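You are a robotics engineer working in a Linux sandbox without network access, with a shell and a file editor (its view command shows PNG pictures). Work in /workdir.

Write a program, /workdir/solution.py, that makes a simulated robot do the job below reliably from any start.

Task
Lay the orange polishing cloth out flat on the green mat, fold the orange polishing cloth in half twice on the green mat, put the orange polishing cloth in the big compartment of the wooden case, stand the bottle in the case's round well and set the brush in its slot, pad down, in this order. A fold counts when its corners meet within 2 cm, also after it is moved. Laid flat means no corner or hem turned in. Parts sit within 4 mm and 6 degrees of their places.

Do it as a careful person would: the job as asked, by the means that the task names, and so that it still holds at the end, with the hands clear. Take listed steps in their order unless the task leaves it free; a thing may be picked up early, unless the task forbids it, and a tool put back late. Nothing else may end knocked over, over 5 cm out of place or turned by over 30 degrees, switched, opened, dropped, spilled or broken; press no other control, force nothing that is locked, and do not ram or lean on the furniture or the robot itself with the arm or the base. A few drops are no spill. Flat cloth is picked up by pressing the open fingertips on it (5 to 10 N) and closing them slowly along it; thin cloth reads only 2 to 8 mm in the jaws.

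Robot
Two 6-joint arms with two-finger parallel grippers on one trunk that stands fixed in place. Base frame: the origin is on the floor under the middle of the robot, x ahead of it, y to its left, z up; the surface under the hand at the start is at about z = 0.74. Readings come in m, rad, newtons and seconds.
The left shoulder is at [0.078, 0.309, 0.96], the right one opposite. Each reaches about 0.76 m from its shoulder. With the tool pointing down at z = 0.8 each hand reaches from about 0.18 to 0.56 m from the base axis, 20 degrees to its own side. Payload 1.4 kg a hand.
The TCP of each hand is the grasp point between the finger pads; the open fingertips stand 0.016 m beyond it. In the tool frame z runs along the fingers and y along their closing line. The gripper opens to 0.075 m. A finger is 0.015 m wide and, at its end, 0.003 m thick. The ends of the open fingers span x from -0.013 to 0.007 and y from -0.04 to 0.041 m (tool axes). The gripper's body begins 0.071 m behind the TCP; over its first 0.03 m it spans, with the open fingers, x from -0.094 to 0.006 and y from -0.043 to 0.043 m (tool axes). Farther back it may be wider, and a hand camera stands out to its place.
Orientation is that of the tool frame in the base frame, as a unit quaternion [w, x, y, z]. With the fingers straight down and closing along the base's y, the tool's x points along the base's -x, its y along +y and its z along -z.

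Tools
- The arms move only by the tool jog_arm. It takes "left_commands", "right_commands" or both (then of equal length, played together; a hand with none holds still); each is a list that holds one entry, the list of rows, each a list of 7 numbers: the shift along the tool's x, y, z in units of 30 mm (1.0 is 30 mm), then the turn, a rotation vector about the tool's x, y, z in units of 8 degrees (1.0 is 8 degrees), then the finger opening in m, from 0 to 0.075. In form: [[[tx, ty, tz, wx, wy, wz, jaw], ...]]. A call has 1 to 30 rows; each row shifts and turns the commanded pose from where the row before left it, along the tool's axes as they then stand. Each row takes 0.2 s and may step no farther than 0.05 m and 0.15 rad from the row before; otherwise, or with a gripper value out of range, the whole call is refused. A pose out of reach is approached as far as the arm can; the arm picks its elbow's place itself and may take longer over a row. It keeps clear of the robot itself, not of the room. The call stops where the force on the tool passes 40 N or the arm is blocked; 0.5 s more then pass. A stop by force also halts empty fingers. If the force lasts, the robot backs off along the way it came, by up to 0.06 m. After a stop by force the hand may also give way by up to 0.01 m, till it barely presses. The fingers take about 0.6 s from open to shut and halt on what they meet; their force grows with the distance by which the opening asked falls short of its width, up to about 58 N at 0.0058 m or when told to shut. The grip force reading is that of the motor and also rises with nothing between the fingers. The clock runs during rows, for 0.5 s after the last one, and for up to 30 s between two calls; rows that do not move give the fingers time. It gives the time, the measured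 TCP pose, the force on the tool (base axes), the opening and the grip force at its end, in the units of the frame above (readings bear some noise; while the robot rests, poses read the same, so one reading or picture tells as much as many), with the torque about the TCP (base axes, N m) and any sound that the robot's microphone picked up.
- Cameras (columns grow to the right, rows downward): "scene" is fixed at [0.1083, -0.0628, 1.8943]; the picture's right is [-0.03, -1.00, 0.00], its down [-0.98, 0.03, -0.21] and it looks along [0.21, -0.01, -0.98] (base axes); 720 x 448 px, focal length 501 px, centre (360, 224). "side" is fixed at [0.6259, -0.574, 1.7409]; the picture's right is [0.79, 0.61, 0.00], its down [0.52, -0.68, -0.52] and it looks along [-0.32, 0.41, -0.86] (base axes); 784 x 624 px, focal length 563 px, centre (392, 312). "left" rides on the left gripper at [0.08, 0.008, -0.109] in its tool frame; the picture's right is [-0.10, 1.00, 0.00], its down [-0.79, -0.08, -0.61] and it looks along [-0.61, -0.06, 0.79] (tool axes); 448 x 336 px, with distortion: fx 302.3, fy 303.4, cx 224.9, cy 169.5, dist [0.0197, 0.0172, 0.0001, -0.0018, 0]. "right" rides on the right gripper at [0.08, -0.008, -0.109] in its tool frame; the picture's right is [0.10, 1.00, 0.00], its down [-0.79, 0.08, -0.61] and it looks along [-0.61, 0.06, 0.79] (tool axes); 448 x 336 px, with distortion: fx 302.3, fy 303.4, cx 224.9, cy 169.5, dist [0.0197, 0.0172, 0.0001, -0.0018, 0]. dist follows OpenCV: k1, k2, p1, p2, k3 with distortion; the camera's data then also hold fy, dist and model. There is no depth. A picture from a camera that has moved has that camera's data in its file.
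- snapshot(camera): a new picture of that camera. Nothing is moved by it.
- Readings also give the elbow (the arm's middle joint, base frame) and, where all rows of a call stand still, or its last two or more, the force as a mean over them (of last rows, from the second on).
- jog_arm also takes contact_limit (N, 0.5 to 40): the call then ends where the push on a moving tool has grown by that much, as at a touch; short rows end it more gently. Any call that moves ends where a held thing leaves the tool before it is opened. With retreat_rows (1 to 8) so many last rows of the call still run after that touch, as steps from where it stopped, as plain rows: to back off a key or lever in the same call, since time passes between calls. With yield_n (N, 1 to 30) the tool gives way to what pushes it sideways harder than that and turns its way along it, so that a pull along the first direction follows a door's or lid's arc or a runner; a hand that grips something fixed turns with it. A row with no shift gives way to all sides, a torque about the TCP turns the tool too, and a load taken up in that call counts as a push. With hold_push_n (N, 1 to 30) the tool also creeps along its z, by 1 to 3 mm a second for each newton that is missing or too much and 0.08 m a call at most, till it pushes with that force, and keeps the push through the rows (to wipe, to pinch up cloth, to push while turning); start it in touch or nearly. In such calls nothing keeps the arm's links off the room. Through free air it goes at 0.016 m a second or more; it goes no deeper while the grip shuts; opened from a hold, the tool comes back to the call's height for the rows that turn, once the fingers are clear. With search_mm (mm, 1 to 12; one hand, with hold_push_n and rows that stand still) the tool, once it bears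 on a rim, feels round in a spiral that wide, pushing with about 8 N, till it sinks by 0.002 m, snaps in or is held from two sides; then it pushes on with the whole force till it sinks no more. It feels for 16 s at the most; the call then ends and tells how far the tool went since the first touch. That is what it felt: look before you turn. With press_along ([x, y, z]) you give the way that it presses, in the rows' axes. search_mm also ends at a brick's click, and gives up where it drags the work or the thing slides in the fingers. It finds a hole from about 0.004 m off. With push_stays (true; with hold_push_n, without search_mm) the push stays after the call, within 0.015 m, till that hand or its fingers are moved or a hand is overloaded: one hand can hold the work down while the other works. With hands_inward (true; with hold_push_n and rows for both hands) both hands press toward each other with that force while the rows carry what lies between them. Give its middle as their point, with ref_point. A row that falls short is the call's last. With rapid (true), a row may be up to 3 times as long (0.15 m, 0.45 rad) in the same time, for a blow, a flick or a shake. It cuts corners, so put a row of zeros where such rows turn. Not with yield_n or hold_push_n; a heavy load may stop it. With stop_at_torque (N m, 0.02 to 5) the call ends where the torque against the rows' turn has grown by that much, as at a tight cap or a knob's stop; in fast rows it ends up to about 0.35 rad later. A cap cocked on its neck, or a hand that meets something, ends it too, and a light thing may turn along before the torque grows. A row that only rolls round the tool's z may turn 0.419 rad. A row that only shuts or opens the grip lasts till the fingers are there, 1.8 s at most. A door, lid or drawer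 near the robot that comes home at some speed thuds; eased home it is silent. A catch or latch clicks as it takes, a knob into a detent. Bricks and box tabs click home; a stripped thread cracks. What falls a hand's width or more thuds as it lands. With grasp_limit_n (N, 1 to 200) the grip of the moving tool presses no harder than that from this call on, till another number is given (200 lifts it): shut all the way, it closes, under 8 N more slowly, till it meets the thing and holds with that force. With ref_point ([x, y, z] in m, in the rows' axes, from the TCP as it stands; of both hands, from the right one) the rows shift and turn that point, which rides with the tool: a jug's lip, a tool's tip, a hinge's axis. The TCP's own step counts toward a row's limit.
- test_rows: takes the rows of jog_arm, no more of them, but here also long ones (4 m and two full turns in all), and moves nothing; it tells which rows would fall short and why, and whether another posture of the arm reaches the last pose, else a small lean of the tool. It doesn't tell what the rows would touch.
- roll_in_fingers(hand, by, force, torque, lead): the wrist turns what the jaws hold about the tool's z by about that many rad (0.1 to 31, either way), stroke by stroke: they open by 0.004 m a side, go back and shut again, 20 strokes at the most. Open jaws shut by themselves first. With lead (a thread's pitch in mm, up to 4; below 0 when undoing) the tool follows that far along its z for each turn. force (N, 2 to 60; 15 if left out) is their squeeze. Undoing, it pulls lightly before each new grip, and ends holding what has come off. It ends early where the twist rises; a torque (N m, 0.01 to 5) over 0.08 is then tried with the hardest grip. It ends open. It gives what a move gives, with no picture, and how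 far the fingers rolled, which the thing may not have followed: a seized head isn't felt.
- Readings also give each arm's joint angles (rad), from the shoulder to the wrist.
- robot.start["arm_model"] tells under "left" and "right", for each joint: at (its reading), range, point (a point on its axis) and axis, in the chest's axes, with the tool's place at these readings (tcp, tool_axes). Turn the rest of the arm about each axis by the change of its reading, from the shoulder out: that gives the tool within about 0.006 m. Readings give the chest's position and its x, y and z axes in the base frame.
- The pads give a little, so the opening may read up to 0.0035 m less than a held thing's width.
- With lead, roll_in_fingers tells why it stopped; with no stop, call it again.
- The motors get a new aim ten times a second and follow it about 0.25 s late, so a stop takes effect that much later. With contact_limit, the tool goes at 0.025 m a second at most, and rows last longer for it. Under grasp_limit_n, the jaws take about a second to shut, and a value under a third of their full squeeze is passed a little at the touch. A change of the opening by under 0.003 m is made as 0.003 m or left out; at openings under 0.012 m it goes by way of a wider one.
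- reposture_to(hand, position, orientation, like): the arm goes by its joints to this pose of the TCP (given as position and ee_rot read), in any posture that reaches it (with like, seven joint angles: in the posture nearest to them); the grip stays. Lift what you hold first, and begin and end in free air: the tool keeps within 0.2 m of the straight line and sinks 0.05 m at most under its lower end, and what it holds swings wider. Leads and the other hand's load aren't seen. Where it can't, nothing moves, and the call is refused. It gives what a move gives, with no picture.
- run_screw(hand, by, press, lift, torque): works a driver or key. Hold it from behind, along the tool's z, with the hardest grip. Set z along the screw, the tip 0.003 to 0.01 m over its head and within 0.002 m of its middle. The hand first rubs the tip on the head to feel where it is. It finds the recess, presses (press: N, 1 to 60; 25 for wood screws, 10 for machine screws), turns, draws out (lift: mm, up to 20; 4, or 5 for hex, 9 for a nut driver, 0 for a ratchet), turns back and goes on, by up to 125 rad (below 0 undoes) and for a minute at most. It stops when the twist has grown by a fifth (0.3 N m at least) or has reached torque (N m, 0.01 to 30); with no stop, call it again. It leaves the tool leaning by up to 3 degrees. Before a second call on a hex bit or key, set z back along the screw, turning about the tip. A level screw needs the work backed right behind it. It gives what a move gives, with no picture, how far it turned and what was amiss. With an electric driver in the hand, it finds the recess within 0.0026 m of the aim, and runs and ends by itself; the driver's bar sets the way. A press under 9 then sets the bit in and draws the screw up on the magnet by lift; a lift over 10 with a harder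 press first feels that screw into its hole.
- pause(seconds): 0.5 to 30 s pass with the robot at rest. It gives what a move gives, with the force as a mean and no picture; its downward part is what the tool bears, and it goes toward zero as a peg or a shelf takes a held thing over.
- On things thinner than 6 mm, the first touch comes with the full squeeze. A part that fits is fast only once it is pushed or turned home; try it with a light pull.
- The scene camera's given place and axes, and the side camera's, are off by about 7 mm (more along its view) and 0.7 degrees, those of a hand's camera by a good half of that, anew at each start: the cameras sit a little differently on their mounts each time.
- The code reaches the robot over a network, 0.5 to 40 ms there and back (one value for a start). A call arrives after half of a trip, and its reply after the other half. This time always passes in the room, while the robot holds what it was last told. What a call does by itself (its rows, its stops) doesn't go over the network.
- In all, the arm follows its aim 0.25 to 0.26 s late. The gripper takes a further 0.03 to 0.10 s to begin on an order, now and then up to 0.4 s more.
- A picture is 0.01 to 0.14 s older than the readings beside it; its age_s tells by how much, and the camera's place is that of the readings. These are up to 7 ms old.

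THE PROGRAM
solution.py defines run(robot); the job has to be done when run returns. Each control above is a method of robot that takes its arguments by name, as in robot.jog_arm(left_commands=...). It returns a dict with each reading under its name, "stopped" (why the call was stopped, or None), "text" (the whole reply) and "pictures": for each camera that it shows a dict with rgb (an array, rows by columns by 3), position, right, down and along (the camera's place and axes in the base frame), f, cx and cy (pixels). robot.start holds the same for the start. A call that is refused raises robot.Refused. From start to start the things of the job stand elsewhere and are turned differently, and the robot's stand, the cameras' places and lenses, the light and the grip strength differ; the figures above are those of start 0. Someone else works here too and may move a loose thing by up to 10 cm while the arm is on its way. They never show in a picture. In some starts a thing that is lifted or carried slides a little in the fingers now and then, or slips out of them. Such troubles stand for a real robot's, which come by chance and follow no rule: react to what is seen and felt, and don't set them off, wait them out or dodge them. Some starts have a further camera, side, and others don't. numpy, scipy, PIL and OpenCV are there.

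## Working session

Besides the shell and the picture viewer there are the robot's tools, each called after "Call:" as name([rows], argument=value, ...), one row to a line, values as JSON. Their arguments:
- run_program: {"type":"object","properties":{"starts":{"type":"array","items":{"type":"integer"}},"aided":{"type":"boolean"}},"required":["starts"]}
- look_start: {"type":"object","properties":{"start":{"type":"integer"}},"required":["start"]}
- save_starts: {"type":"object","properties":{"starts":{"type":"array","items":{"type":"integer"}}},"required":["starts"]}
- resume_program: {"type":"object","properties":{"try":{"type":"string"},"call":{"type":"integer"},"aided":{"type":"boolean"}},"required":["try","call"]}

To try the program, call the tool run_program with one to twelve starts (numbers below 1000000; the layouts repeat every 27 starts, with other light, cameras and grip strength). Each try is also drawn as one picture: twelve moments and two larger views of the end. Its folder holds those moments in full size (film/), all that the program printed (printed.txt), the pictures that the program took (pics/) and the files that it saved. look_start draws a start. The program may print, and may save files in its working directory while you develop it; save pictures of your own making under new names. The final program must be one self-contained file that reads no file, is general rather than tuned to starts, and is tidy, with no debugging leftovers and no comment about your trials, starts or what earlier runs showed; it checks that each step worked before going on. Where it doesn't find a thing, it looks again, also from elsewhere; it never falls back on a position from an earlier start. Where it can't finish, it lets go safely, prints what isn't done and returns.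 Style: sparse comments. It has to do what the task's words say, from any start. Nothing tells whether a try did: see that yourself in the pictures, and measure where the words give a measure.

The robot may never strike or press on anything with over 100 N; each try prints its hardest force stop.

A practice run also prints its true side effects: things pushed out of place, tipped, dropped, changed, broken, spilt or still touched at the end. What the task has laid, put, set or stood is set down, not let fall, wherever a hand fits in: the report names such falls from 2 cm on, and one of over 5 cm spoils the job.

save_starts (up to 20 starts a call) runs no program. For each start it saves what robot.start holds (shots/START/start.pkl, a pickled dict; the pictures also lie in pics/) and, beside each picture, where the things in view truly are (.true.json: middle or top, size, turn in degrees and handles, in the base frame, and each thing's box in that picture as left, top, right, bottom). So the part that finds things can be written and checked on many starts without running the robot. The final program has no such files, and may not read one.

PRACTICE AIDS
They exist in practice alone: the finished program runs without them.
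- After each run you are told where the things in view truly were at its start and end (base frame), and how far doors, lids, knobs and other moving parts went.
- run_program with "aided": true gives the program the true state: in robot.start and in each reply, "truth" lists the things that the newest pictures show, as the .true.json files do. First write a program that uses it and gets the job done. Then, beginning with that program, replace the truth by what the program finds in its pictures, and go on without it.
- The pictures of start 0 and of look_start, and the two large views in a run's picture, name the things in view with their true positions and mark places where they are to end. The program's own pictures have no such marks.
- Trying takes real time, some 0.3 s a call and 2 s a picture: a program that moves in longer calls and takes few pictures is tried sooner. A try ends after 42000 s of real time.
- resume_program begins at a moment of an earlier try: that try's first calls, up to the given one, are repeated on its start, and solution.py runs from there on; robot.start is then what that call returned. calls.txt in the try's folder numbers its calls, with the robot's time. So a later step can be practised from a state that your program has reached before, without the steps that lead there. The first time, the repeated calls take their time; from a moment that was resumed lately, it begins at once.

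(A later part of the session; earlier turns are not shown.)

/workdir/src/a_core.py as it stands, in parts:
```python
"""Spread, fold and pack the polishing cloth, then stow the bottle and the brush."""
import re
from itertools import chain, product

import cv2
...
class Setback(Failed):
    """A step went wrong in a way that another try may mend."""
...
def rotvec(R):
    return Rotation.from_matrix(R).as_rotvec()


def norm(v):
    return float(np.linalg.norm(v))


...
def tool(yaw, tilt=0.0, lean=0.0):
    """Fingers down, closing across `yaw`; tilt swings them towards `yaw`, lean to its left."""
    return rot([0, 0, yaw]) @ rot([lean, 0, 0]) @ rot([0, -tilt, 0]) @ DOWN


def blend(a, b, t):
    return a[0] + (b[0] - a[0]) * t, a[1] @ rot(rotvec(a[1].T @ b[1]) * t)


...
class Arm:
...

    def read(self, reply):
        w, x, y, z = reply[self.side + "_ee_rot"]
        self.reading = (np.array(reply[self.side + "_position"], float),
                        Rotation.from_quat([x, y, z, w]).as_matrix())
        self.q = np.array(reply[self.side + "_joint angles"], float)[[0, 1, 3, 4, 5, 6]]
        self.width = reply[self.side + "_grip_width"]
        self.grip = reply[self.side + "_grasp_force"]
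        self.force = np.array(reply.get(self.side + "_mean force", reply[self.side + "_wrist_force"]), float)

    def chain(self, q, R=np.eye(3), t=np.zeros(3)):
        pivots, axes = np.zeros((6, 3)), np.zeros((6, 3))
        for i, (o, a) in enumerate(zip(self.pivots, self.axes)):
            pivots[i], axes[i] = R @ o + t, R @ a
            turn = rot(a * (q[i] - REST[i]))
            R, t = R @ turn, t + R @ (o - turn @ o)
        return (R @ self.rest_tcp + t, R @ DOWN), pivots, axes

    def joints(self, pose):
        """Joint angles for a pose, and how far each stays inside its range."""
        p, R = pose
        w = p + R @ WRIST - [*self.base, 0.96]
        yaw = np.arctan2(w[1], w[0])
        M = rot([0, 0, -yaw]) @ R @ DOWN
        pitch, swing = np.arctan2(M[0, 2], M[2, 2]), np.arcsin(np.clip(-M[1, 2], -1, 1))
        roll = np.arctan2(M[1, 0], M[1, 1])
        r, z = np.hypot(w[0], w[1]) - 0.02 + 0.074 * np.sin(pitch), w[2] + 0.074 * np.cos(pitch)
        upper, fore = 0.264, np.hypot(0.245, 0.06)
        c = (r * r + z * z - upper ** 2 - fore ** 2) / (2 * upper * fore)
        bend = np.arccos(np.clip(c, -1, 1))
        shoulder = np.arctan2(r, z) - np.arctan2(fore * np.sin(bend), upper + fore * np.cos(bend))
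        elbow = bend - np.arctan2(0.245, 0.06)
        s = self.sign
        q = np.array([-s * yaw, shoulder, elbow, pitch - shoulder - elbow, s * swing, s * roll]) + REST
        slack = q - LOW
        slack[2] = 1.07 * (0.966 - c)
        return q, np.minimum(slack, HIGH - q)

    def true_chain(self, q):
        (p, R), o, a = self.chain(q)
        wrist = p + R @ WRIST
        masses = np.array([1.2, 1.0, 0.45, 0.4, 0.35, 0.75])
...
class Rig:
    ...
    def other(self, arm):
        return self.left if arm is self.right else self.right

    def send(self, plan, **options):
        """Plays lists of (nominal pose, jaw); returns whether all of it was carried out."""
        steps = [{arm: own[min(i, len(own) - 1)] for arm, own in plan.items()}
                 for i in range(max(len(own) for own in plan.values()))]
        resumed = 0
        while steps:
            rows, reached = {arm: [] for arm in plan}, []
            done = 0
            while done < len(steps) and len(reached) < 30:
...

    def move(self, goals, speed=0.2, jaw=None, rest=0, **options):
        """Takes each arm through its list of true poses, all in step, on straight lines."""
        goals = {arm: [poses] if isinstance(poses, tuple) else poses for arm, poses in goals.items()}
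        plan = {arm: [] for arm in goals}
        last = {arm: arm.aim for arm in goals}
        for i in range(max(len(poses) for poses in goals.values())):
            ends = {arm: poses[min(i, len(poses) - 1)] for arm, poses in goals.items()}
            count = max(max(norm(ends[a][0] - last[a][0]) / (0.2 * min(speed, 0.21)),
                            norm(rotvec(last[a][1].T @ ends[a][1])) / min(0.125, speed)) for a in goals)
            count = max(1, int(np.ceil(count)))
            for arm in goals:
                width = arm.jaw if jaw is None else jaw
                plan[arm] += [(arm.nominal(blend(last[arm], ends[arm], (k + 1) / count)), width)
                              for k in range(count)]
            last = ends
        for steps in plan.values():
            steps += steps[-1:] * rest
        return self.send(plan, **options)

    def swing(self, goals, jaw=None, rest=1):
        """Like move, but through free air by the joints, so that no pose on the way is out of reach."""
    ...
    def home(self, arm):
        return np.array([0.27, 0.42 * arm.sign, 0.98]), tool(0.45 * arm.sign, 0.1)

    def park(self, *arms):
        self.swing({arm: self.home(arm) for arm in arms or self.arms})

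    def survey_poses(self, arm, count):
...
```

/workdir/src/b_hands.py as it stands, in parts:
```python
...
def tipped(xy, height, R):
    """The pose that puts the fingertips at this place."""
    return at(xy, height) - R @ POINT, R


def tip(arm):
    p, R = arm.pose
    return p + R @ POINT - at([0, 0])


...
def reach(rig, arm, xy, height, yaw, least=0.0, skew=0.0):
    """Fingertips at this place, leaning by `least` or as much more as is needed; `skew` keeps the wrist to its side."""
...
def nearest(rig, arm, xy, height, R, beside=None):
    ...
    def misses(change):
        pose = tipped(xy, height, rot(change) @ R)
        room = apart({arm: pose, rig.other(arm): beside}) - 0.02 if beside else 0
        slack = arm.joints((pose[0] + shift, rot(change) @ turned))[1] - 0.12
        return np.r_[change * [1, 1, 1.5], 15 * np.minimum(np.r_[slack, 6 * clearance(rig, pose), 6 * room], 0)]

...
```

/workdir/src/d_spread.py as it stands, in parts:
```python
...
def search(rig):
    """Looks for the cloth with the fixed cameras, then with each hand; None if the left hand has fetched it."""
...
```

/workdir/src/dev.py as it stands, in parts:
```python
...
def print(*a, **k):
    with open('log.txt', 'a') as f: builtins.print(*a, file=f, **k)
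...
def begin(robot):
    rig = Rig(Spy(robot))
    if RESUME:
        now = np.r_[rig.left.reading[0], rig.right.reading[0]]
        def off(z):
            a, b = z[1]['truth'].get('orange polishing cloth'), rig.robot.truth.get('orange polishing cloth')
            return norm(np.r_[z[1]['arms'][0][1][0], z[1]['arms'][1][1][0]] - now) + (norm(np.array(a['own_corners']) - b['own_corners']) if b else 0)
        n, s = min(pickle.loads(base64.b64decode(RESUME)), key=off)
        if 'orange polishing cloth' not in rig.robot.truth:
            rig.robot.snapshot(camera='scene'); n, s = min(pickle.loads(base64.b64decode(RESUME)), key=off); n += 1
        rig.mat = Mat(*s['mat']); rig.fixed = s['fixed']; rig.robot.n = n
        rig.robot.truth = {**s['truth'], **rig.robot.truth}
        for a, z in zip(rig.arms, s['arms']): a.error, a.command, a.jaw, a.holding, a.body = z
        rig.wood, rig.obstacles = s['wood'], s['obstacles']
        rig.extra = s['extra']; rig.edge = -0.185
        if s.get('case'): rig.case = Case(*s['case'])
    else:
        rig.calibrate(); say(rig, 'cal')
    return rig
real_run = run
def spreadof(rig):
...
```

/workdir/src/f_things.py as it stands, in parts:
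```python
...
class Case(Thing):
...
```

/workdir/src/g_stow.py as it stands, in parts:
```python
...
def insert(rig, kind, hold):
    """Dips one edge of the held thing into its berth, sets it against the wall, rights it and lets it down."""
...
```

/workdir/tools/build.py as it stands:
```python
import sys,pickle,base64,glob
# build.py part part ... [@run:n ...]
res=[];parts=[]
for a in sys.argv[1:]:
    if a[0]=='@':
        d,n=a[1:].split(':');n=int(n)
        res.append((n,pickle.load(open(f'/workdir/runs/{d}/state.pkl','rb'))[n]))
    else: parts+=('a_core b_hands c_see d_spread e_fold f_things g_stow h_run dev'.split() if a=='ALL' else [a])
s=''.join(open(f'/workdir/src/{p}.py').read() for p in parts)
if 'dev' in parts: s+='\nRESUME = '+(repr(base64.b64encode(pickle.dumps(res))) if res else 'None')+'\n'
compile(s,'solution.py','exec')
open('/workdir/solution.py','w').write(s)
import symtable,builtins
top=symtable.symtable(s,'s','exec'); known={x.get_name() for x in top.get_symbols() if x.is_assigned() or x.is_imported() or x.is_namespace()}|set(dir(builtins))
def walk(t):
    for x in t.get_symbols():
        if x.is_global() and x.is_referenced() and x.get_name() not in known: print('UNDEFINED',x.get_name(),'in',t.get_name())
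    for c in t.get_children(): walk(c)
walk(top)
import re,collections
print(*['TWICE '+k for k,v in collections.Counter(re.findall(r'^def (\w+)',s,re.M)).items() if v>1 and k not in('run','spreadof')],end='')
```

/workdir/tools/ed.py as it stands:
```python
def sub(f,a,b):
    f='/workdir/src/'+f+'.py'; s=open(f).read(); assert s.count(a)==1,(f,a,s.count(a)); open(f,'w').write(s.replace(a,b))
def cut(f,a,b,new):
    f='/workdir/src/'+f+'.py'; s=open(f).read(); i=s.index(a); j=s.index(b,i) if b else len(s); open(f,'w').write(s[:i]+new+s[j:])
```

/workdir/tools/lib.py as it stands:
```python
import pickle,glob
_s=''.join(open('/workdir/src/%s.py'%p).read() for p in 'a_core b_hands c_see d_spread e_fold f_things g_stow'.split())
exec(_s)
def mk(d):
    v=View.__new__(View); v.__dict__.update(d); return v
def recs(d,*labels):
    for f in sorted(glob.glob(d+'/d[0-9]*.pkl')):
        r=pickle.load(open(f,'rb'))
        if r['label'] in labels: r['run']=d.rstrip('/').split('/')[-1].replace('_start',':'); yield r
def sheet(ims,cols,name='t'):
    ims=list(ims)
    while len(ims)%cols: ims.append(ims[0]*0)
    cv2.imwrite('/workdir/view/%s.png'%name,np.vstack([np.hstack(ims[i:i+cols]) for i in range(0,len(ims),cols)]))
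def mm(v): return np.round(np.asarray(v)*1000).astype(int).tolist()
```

```bash
cd /workdir && grep -h "out of reach" runs/149*/log.txt | cut -c1-200 | head -20; python3 - <<'E'
import sys; sys.path.insert(0,'/workdir/tools')
from lib import *
import json
print(open('runs/149_start4/calls.txt').read().split('\n')[152:155])
E
ls runs/149_start4 | grep -v "^d[0-9]"
```

```text
   ! 81 right hand out of reach, approached as far as the arm can: row 2 (row 2: the arm would meet the other arm; short by 0.008 m and 0.052 rad)
   ! 82 right hand out of reach, approached as far as the arm can: row 1 (row 1: the arm would meet the other arm; short by 0.019 m and 0.07 rad)
   ! 371 left hand out of reach, approached as far as the arm can: row 2 (row 2: the arm would meet the other arm; short by 0.004 m and 0.017 rad)
   ! 385 left hand out of reach, approached as far as the arm can: row 3 (row 3: the arm would meet the other arm; short by 0.01 m and 0.035 rad)
   ! 84 left hand out of reach, approached as far as the arm can: row 11 (row 11: the arm would meet the robot's body; short by 0.025 m and 0.017 rad)
   ! 409 left hand out of reach, approached as far as the arm can: row 11 (row 11: the arm would meet the robot's body; short by 0.026 m and 0.017 rad)
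   ! 514 right hand out of reach, approached as far as the arm can: row 4 (row 4: the arm would meet the robot's body; short by 0.006 m and 0.0 rad)
   ! 515 right hand out of reach, approached as far as the arm can: row 1 (row 1: the arm would meet the robot's body; short by 0.027 m and 0.07 rad)
   ! 69 left hand out of reach, approached as far as the arm can: row 12 (row 12: the arm is stretched; short by 0.027 m and 0.105 rad)
   ! 91 left hand out of reach, approached as far as the arm can: row 11 (row 11: the arm is stretched; short by 0.013 m and 0.035 rad)
   ! 114 left hand out of reach, approached as far as the arm can: row 11 (row 11: the arm is stretched; short by 0.006 m and 0.017 rad)
   ! 153 right hand out of reach, approached as far as the arm can: row 17 (row 17: the arm would meet the other arm; short by 0.003 m and 0.105 rad)
   ! 169 left hand out of reach, approached as far as the arm can: row 30 (row 30: the arm would meet the other arm; short by 0.006 m and 0.087 rad)
   ! 383 left hand out of reach, approached as far as the arm can: row 5 (row 5: the arm would meet the other arm; short by 0.011 m and 0.07 rad)
   ! 105 left hand out of reach, approached as far as the arm can: row 11 (row 11: the arm is stretched; short by 0.008 m and 0.017 rad)
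   ! 219 left hand out of reach, approached as far as the arm can: row 13 (row 13: the arm is stretched; short by 0.014 m and 0.07 rad)
   ! 333 left hand out of reach, approached as far as the arm can: row 11 (row 11: the arm is stretched; short by 0.004 m and 0.017 rad)
   ! 92 left hand out of reach, approached as far as the arm can: row 11 (row 11: the arm is stretched; short by 0.014 m and 0.017 rad)
['153 281.7 s jog_arm', '154 282.9 s jog_arm', '155 284.0 s jog_arm']
calls.txt
film
film.png
log.txt
pics
printed.txt
solution.py
state.pkl
```

```bash
cd /workdir && cat > src/exp66.py <<'E'
def main(robot):
    global LIMIT
    LIMIT = 3000
    rig = begin(robot)
    def show(s): print('%-10s' % s, *['| %s %s' % (np.round(1000 * (a.reading[0] - a.command[0]), 1), np.round(rotvec(a.reading[1] @ a.command[1].T), 3)) for a in rig.arms])
    def tour():
        rig.swing({a: tipped([0.45, 0.15 * a.sign], 0.08, tool(0, 0.2)) for a in rig.arms}); show('out')
        rig.park(); show('park')
    tour()
    rig.robot.pause(seconds=1); 
    for a in rig.arms:
        x, y, z, w = Rotation.from_matrix(a.command[1]).as_quat()
        r = rig.robot.reposture_to(hand=a.side, position=a.command[0].tolist(), orientation=[w, x, y, z], like=np.insert(a.q, 2, 0).tolist())
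        for b in rig.arms: b.read(r)
        show('repost')
    print(r['text'][:300])
    tour(); tour()
    a = rig.left
    r = rig.robot.jog_arm(left_commands=[[[-1.5, 0, 0, 0, 0, 0, 0.02]] * 14 + [[1.5, 0, 0, 0, 0, 0, 0.02]] * 14], right_commands=[[[-0.1, 0, 0, 0, 0, 0, 0.02]] * 28])
    print(r['stopped'], [l for l in r['text'].split('\n') if len(l) > 70][:3])
    for b in rig.arms: b.read(r)
    show('far')
E
python3 tools/build.py ALL exp66 @149_start21:157
```

```text
(no output)
```

Call:
resume_program(try="149_start21", call=157, aided=true)

```text
start 21: the program ran to its end; ended at 273 s after 10 calls; force stops 0; side effects: none; picture: runs/155_start21/film.png
truly, at the start (base frame, m): orange polishing cloth middle [0.498, -0.327, 0.757], its own corners [[0.483, -0.223, 0.741], [0.485, -0.309, 0.741], [0.556, -0.415, 0.741], [0.536, -0.292, 0.741]], 26% lying open; green mat top [0.575, -0.055, 0.74], turned -90.0 degrees; big compartment of the wooden case top [0.535, 0.298, 0.75], turned -90.0 degrees; cleaner bottle middle [0.585, 0.518, 0.789], turned -89.0 degrees; record brush middle [0.499, 0.432, 0.76], turned -81.0 degrees; cleaning job tray middle [0.535, 0.31, 0.747], turned -90.0 degrees; wooden case middle [0.535, 0.268, 0.758], turned -90.0 degrees
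truly, at the end (base frame, m): orange polishing cloth middle [0.565, -0.018, 0.742], its own corners [[0.687, -0.142, 0.747], [0.437, -0.145, 0.741], [0.44, 0.107, 0.746], [0.693, 0.108, 0.741]], 100% lying open; green mat top [0.575, -0.055, 0.74], turned -90.0 degrees; big compartment of the wooden case top [0.535, 0.298, 0.75], turned -90.0 degrees; cleaner bottle middle [0.585, 0.518, 0.789], turned -89.0 degrees; record brush middle [0.499, 0.432, 0.76], turned -81.0 degrees; cleaning job tray middle [0.535, 0.31, 0.747], turned -90.0 degrees; wooden case middle [0.535, 0.268, 0.758], turned -90.0 degrees; channel one fader middle [0.534, -0.698, 0.789], slid to 0.0 (shut 0.0, open 0.07); channel two fader middle [0.531, -0.728, 0.789], slid to 0.008 (shut 0.0, open 0.07)
truly, parts that move: channel one fader slides from 0 (shut) to 70 (open) mm: 0 at the start, 0 to 0 on the way, 0 at the end; channel two fader slides from 0 (shut) to 70 (open) mm: 8 at the start, 8 to 8 on the way, 8 at the end
```

```bash
cd /workdir && cut -c1-700 runs/155*/log.txt
```

```text
out        | [-3.2  6.5  0.3] [0.023 0.013 0.012] | [ 2.1 -2.2 -2.7] [-0.018  0.006 -0.013]
park       | [-1.2 -1.6  8.3] [0.03  0.011 0.018] | [-2.2  1.1  4.5] [-0.023  0.006 -0.02 ]
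repost     | [ 0.  -0.1  1. ] [0.005 0.004 0.001] | [-2.1  1.2  4.4] [-0.023  0.006 -0.018]
repost     | [ 0.  -0.2  0.8] [-0.001  0.001  0.003] | [-0.1  0.1  1.5] [-0.003 -0.004 -0.002]
time: 260.2
left_position: [0.2706, 0.411, 0.9808]
left_ee_rot: [0.01, -0.195, 0.981, 0.001]
left_wrist_force: [-0.2, 0.3, 1.4]
left_wrist_torque: [-0.02, 0.0, 0.03]
left_grip_width: 0.0
left_grasp_force: 37.8
left_joint angles: [-0.471, 0.017, 0.0, 1.801, 1.302, 1.567, -0.08]
left_elbow: [0.082, 0.
out        | [-0.2 -0.6  0.7] [-0.001  0.     0.001] | [-0.  -1.6  0.4] [-0.001  0.004 -0.001]
park       | [ 2.  -0.1 -0.6] [0.008 0.001 0.001] | [ 0.3  0.7 -1.7] [-0.002 -0.    -0.   ]
out        | [-2.9 -0.2  2.7] [-0.004  0.004 -0.005] | [-2.1  1.6 -0.4] [0.003 0.002 0.002]
park       | [ 1.9  0.5 -0.5] [ 0.004 -0.002 -0.001] | [ 1.6 -1.1  1.6] [-0.004  0.    -0.002]
   ! 167 left hand out of reach, approached as far as the arm can: row 4 (row 4: joint 4 at its end (1 is at the shoulder); short by 0.03 m and 0.0 rad)
None ['left hand out of reach, approached as far as the arm can: row 4 (row 4: joint 4 at its end (1 is at the shoulder); short by 0.03 m and 0.0 rad)']
far        | [139.8  58.8   6.3] [ 0.007 -0.008 -0.003] | [ 9.5 -5.4  1. ] [-0.004  0.002 -0.003]
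```

```bash
cd /workdir && grep -n "self.holding\|self.command" src/a_core.py | head -5; python3 - <<'E'
exec(open('tools/ed.py').read())
cut('a_core','    def send(self, plan','    def move(self, goals','''    def read(self, reply):
        for arm in self.arms:
            arm.read(reply)
        for arm in self.arms:
            if arm.holding and arm.width < arm.holding:
                arm.holding = 0.0
                raise Setback("the %s hand lost its hold" % arm.side)

    def jog(self, steps, **options):
        """Plays the first steps in one call; returns how many are behind it, and why it ended early if it did."""
        rows, done, after = {arm: [] for arm in steps[0]}, 0, []
        while done < len(steps) and len(after) < 30:
            parts = 1
            for arm, ((p, R), _) in steps[done].items():
                p0, R0 = arm.command
                parts = max(parts, np.ceil(max(norm(p - p0) / 0.048, norm(rotvec(R0.T @ R)) / 0.145)))
            for arm, (pose, arm.jaw) in steps[done].items():
                (p0, R0), (p, R) = arm.command, blend(arm.command, pose, 1 / parts)
                row = np.r_[R0.T @ (p - p0) / 0.03, np.degrees(rotvec(R0.T @ R)) / 8]
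                rows[arm].append([*np.where(np.abs(row) < 1e-6, 0, row).tolist(), float(arm.jaw)])
                arm.command = p, R
            done += parts == 1
            after.append((done, {arm: arm.command for arm in rows}))
        reply = self.robot.jog_arm(**{arm.side + "_commands": [rows[arm]] for arm in rows}, **options)
        halt = reply["stopped"] or "".join(re.findall(r".*out of reach.*", reply["text"]))
        if halt:
            row = re.search(r"row (\\d+)", halt)
            done, poses = after[min(int(row.group(1)), len(after)) - 1 if row else -1]
            for arm in rows:
                arm.read(reply)
                arm.command = arm.reading if reply["stopped"] or arm.side + " hand" in halt else poses[arm]
                arm.astray = True
        self.read(reply)
        return done, halt

    def send(self, plan, **options):
        """Plays lists of (nominal pose, jaw); returns whether all of it was carried out, or very nearly."""
        steps = [{arm: own[min(i, len(own) - 1)] for arm, own in plan.items()}
                 for i in range(max(len(own) for own in plan.values()))]
        halts = 0
        while steps:
            done, halt = self.jog(steps, **options)
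            if halt:
                halts += 1
                short = [float(metres) for metres in re.findall(r"short by ([\\d.]+) m", halt)]
                if halts > 6 or "left the tool" not in halt and max(short, default=1) > 0.02:
                    return False
                done = done if short else max(done - 1, 0)
            steps = steps[done:]
        return True

''')
sub('a_core','''        self.swing({arm: self.home(arm) for arm in arms or self.arms})
''','''        """A halted call leaves the commanded pose in doubt; at home it is set anew."""
        arms = arms or self.arms
        if self.swing({arm: self.home(arm) for arm in arms}):
            for arm in (arm for arm in arms if arm.astray):
                x, y, z, w = Rotation.from_matrix(arm.command[1]).as_quat()
                with suppress(self.robot.Refused):
                    self.read(self.robot.reposture_to(hand=arm.side, position=arm.command[0].tolist(),
                                                      orientation=[w, x, y, z], like=np.insert(arm.q, 2, 0).tolist()))
                    arm.astray = False
''')
sub('a_core','import re\n','import re\nfrom contextlib import suppress\n')
sub('dev','''        if s.get('case'): rig.case = Case(*s['case'])
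''','''        if s.get('case'): rig.case = Case(*s['case'])
        if not any(a.holding for a in rig.arms) and all(tip(a)[2] > 0.15 for a in rig.arms):
            for a in rig.arms: a.astray = True
            rig.park()
''')
sub('b_hands',"rig.other(arm): beside}) - 0.02 if beside else 0","rig.other(arm): beside}) - 0.03 if beside else 0")
E
sed -n 170,187p src/a_core.py
```

```text
182:        self.holding = 0.0
185:        self.command = self.reading
262:        return self.true(self.command)

    def __init__(self, side, start):
        self.side = side
        self.sign = s = 1 if side == "left" else -1
        self.base = np.array([0.06, 0.3 * s])
        self.pivots = np.array([[0.06, 0, 0.9191], [0.08, 0, 0.96], [0.08, 0, 1.224], [0.325, 0, 1.284],
                                [0.3645, 0, 1.21], [0.325, 0, 1.1747]]) + [0, 0.3 * s, 0]
        self.axes = np.array([[0, 0, -s], [0, 1, 0], [0, 1, 0], [0, 1, 0], [s, 0, 0], [0, 0, s]], float)
        self.rest_tcp = np.array([0.281, 0.3 * s, 1.0437])
        self.lens = np.array([0.0802, 0.0078, -0.1102] if s > 0 else [0.0792, -0.0067, -0.1089])
        self.lens_axes = rot(np.radians([-28.45, -31.36, 91.71] if s > 0 else [-30.55, -27.72, 81.04]))
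        self.error = np.zeros(len(PRIOR))
        self.jaw = OPEN
        self.holding = 0.0
        self.body = 0.0
        self.read(start)
        self.command = self.reading
```

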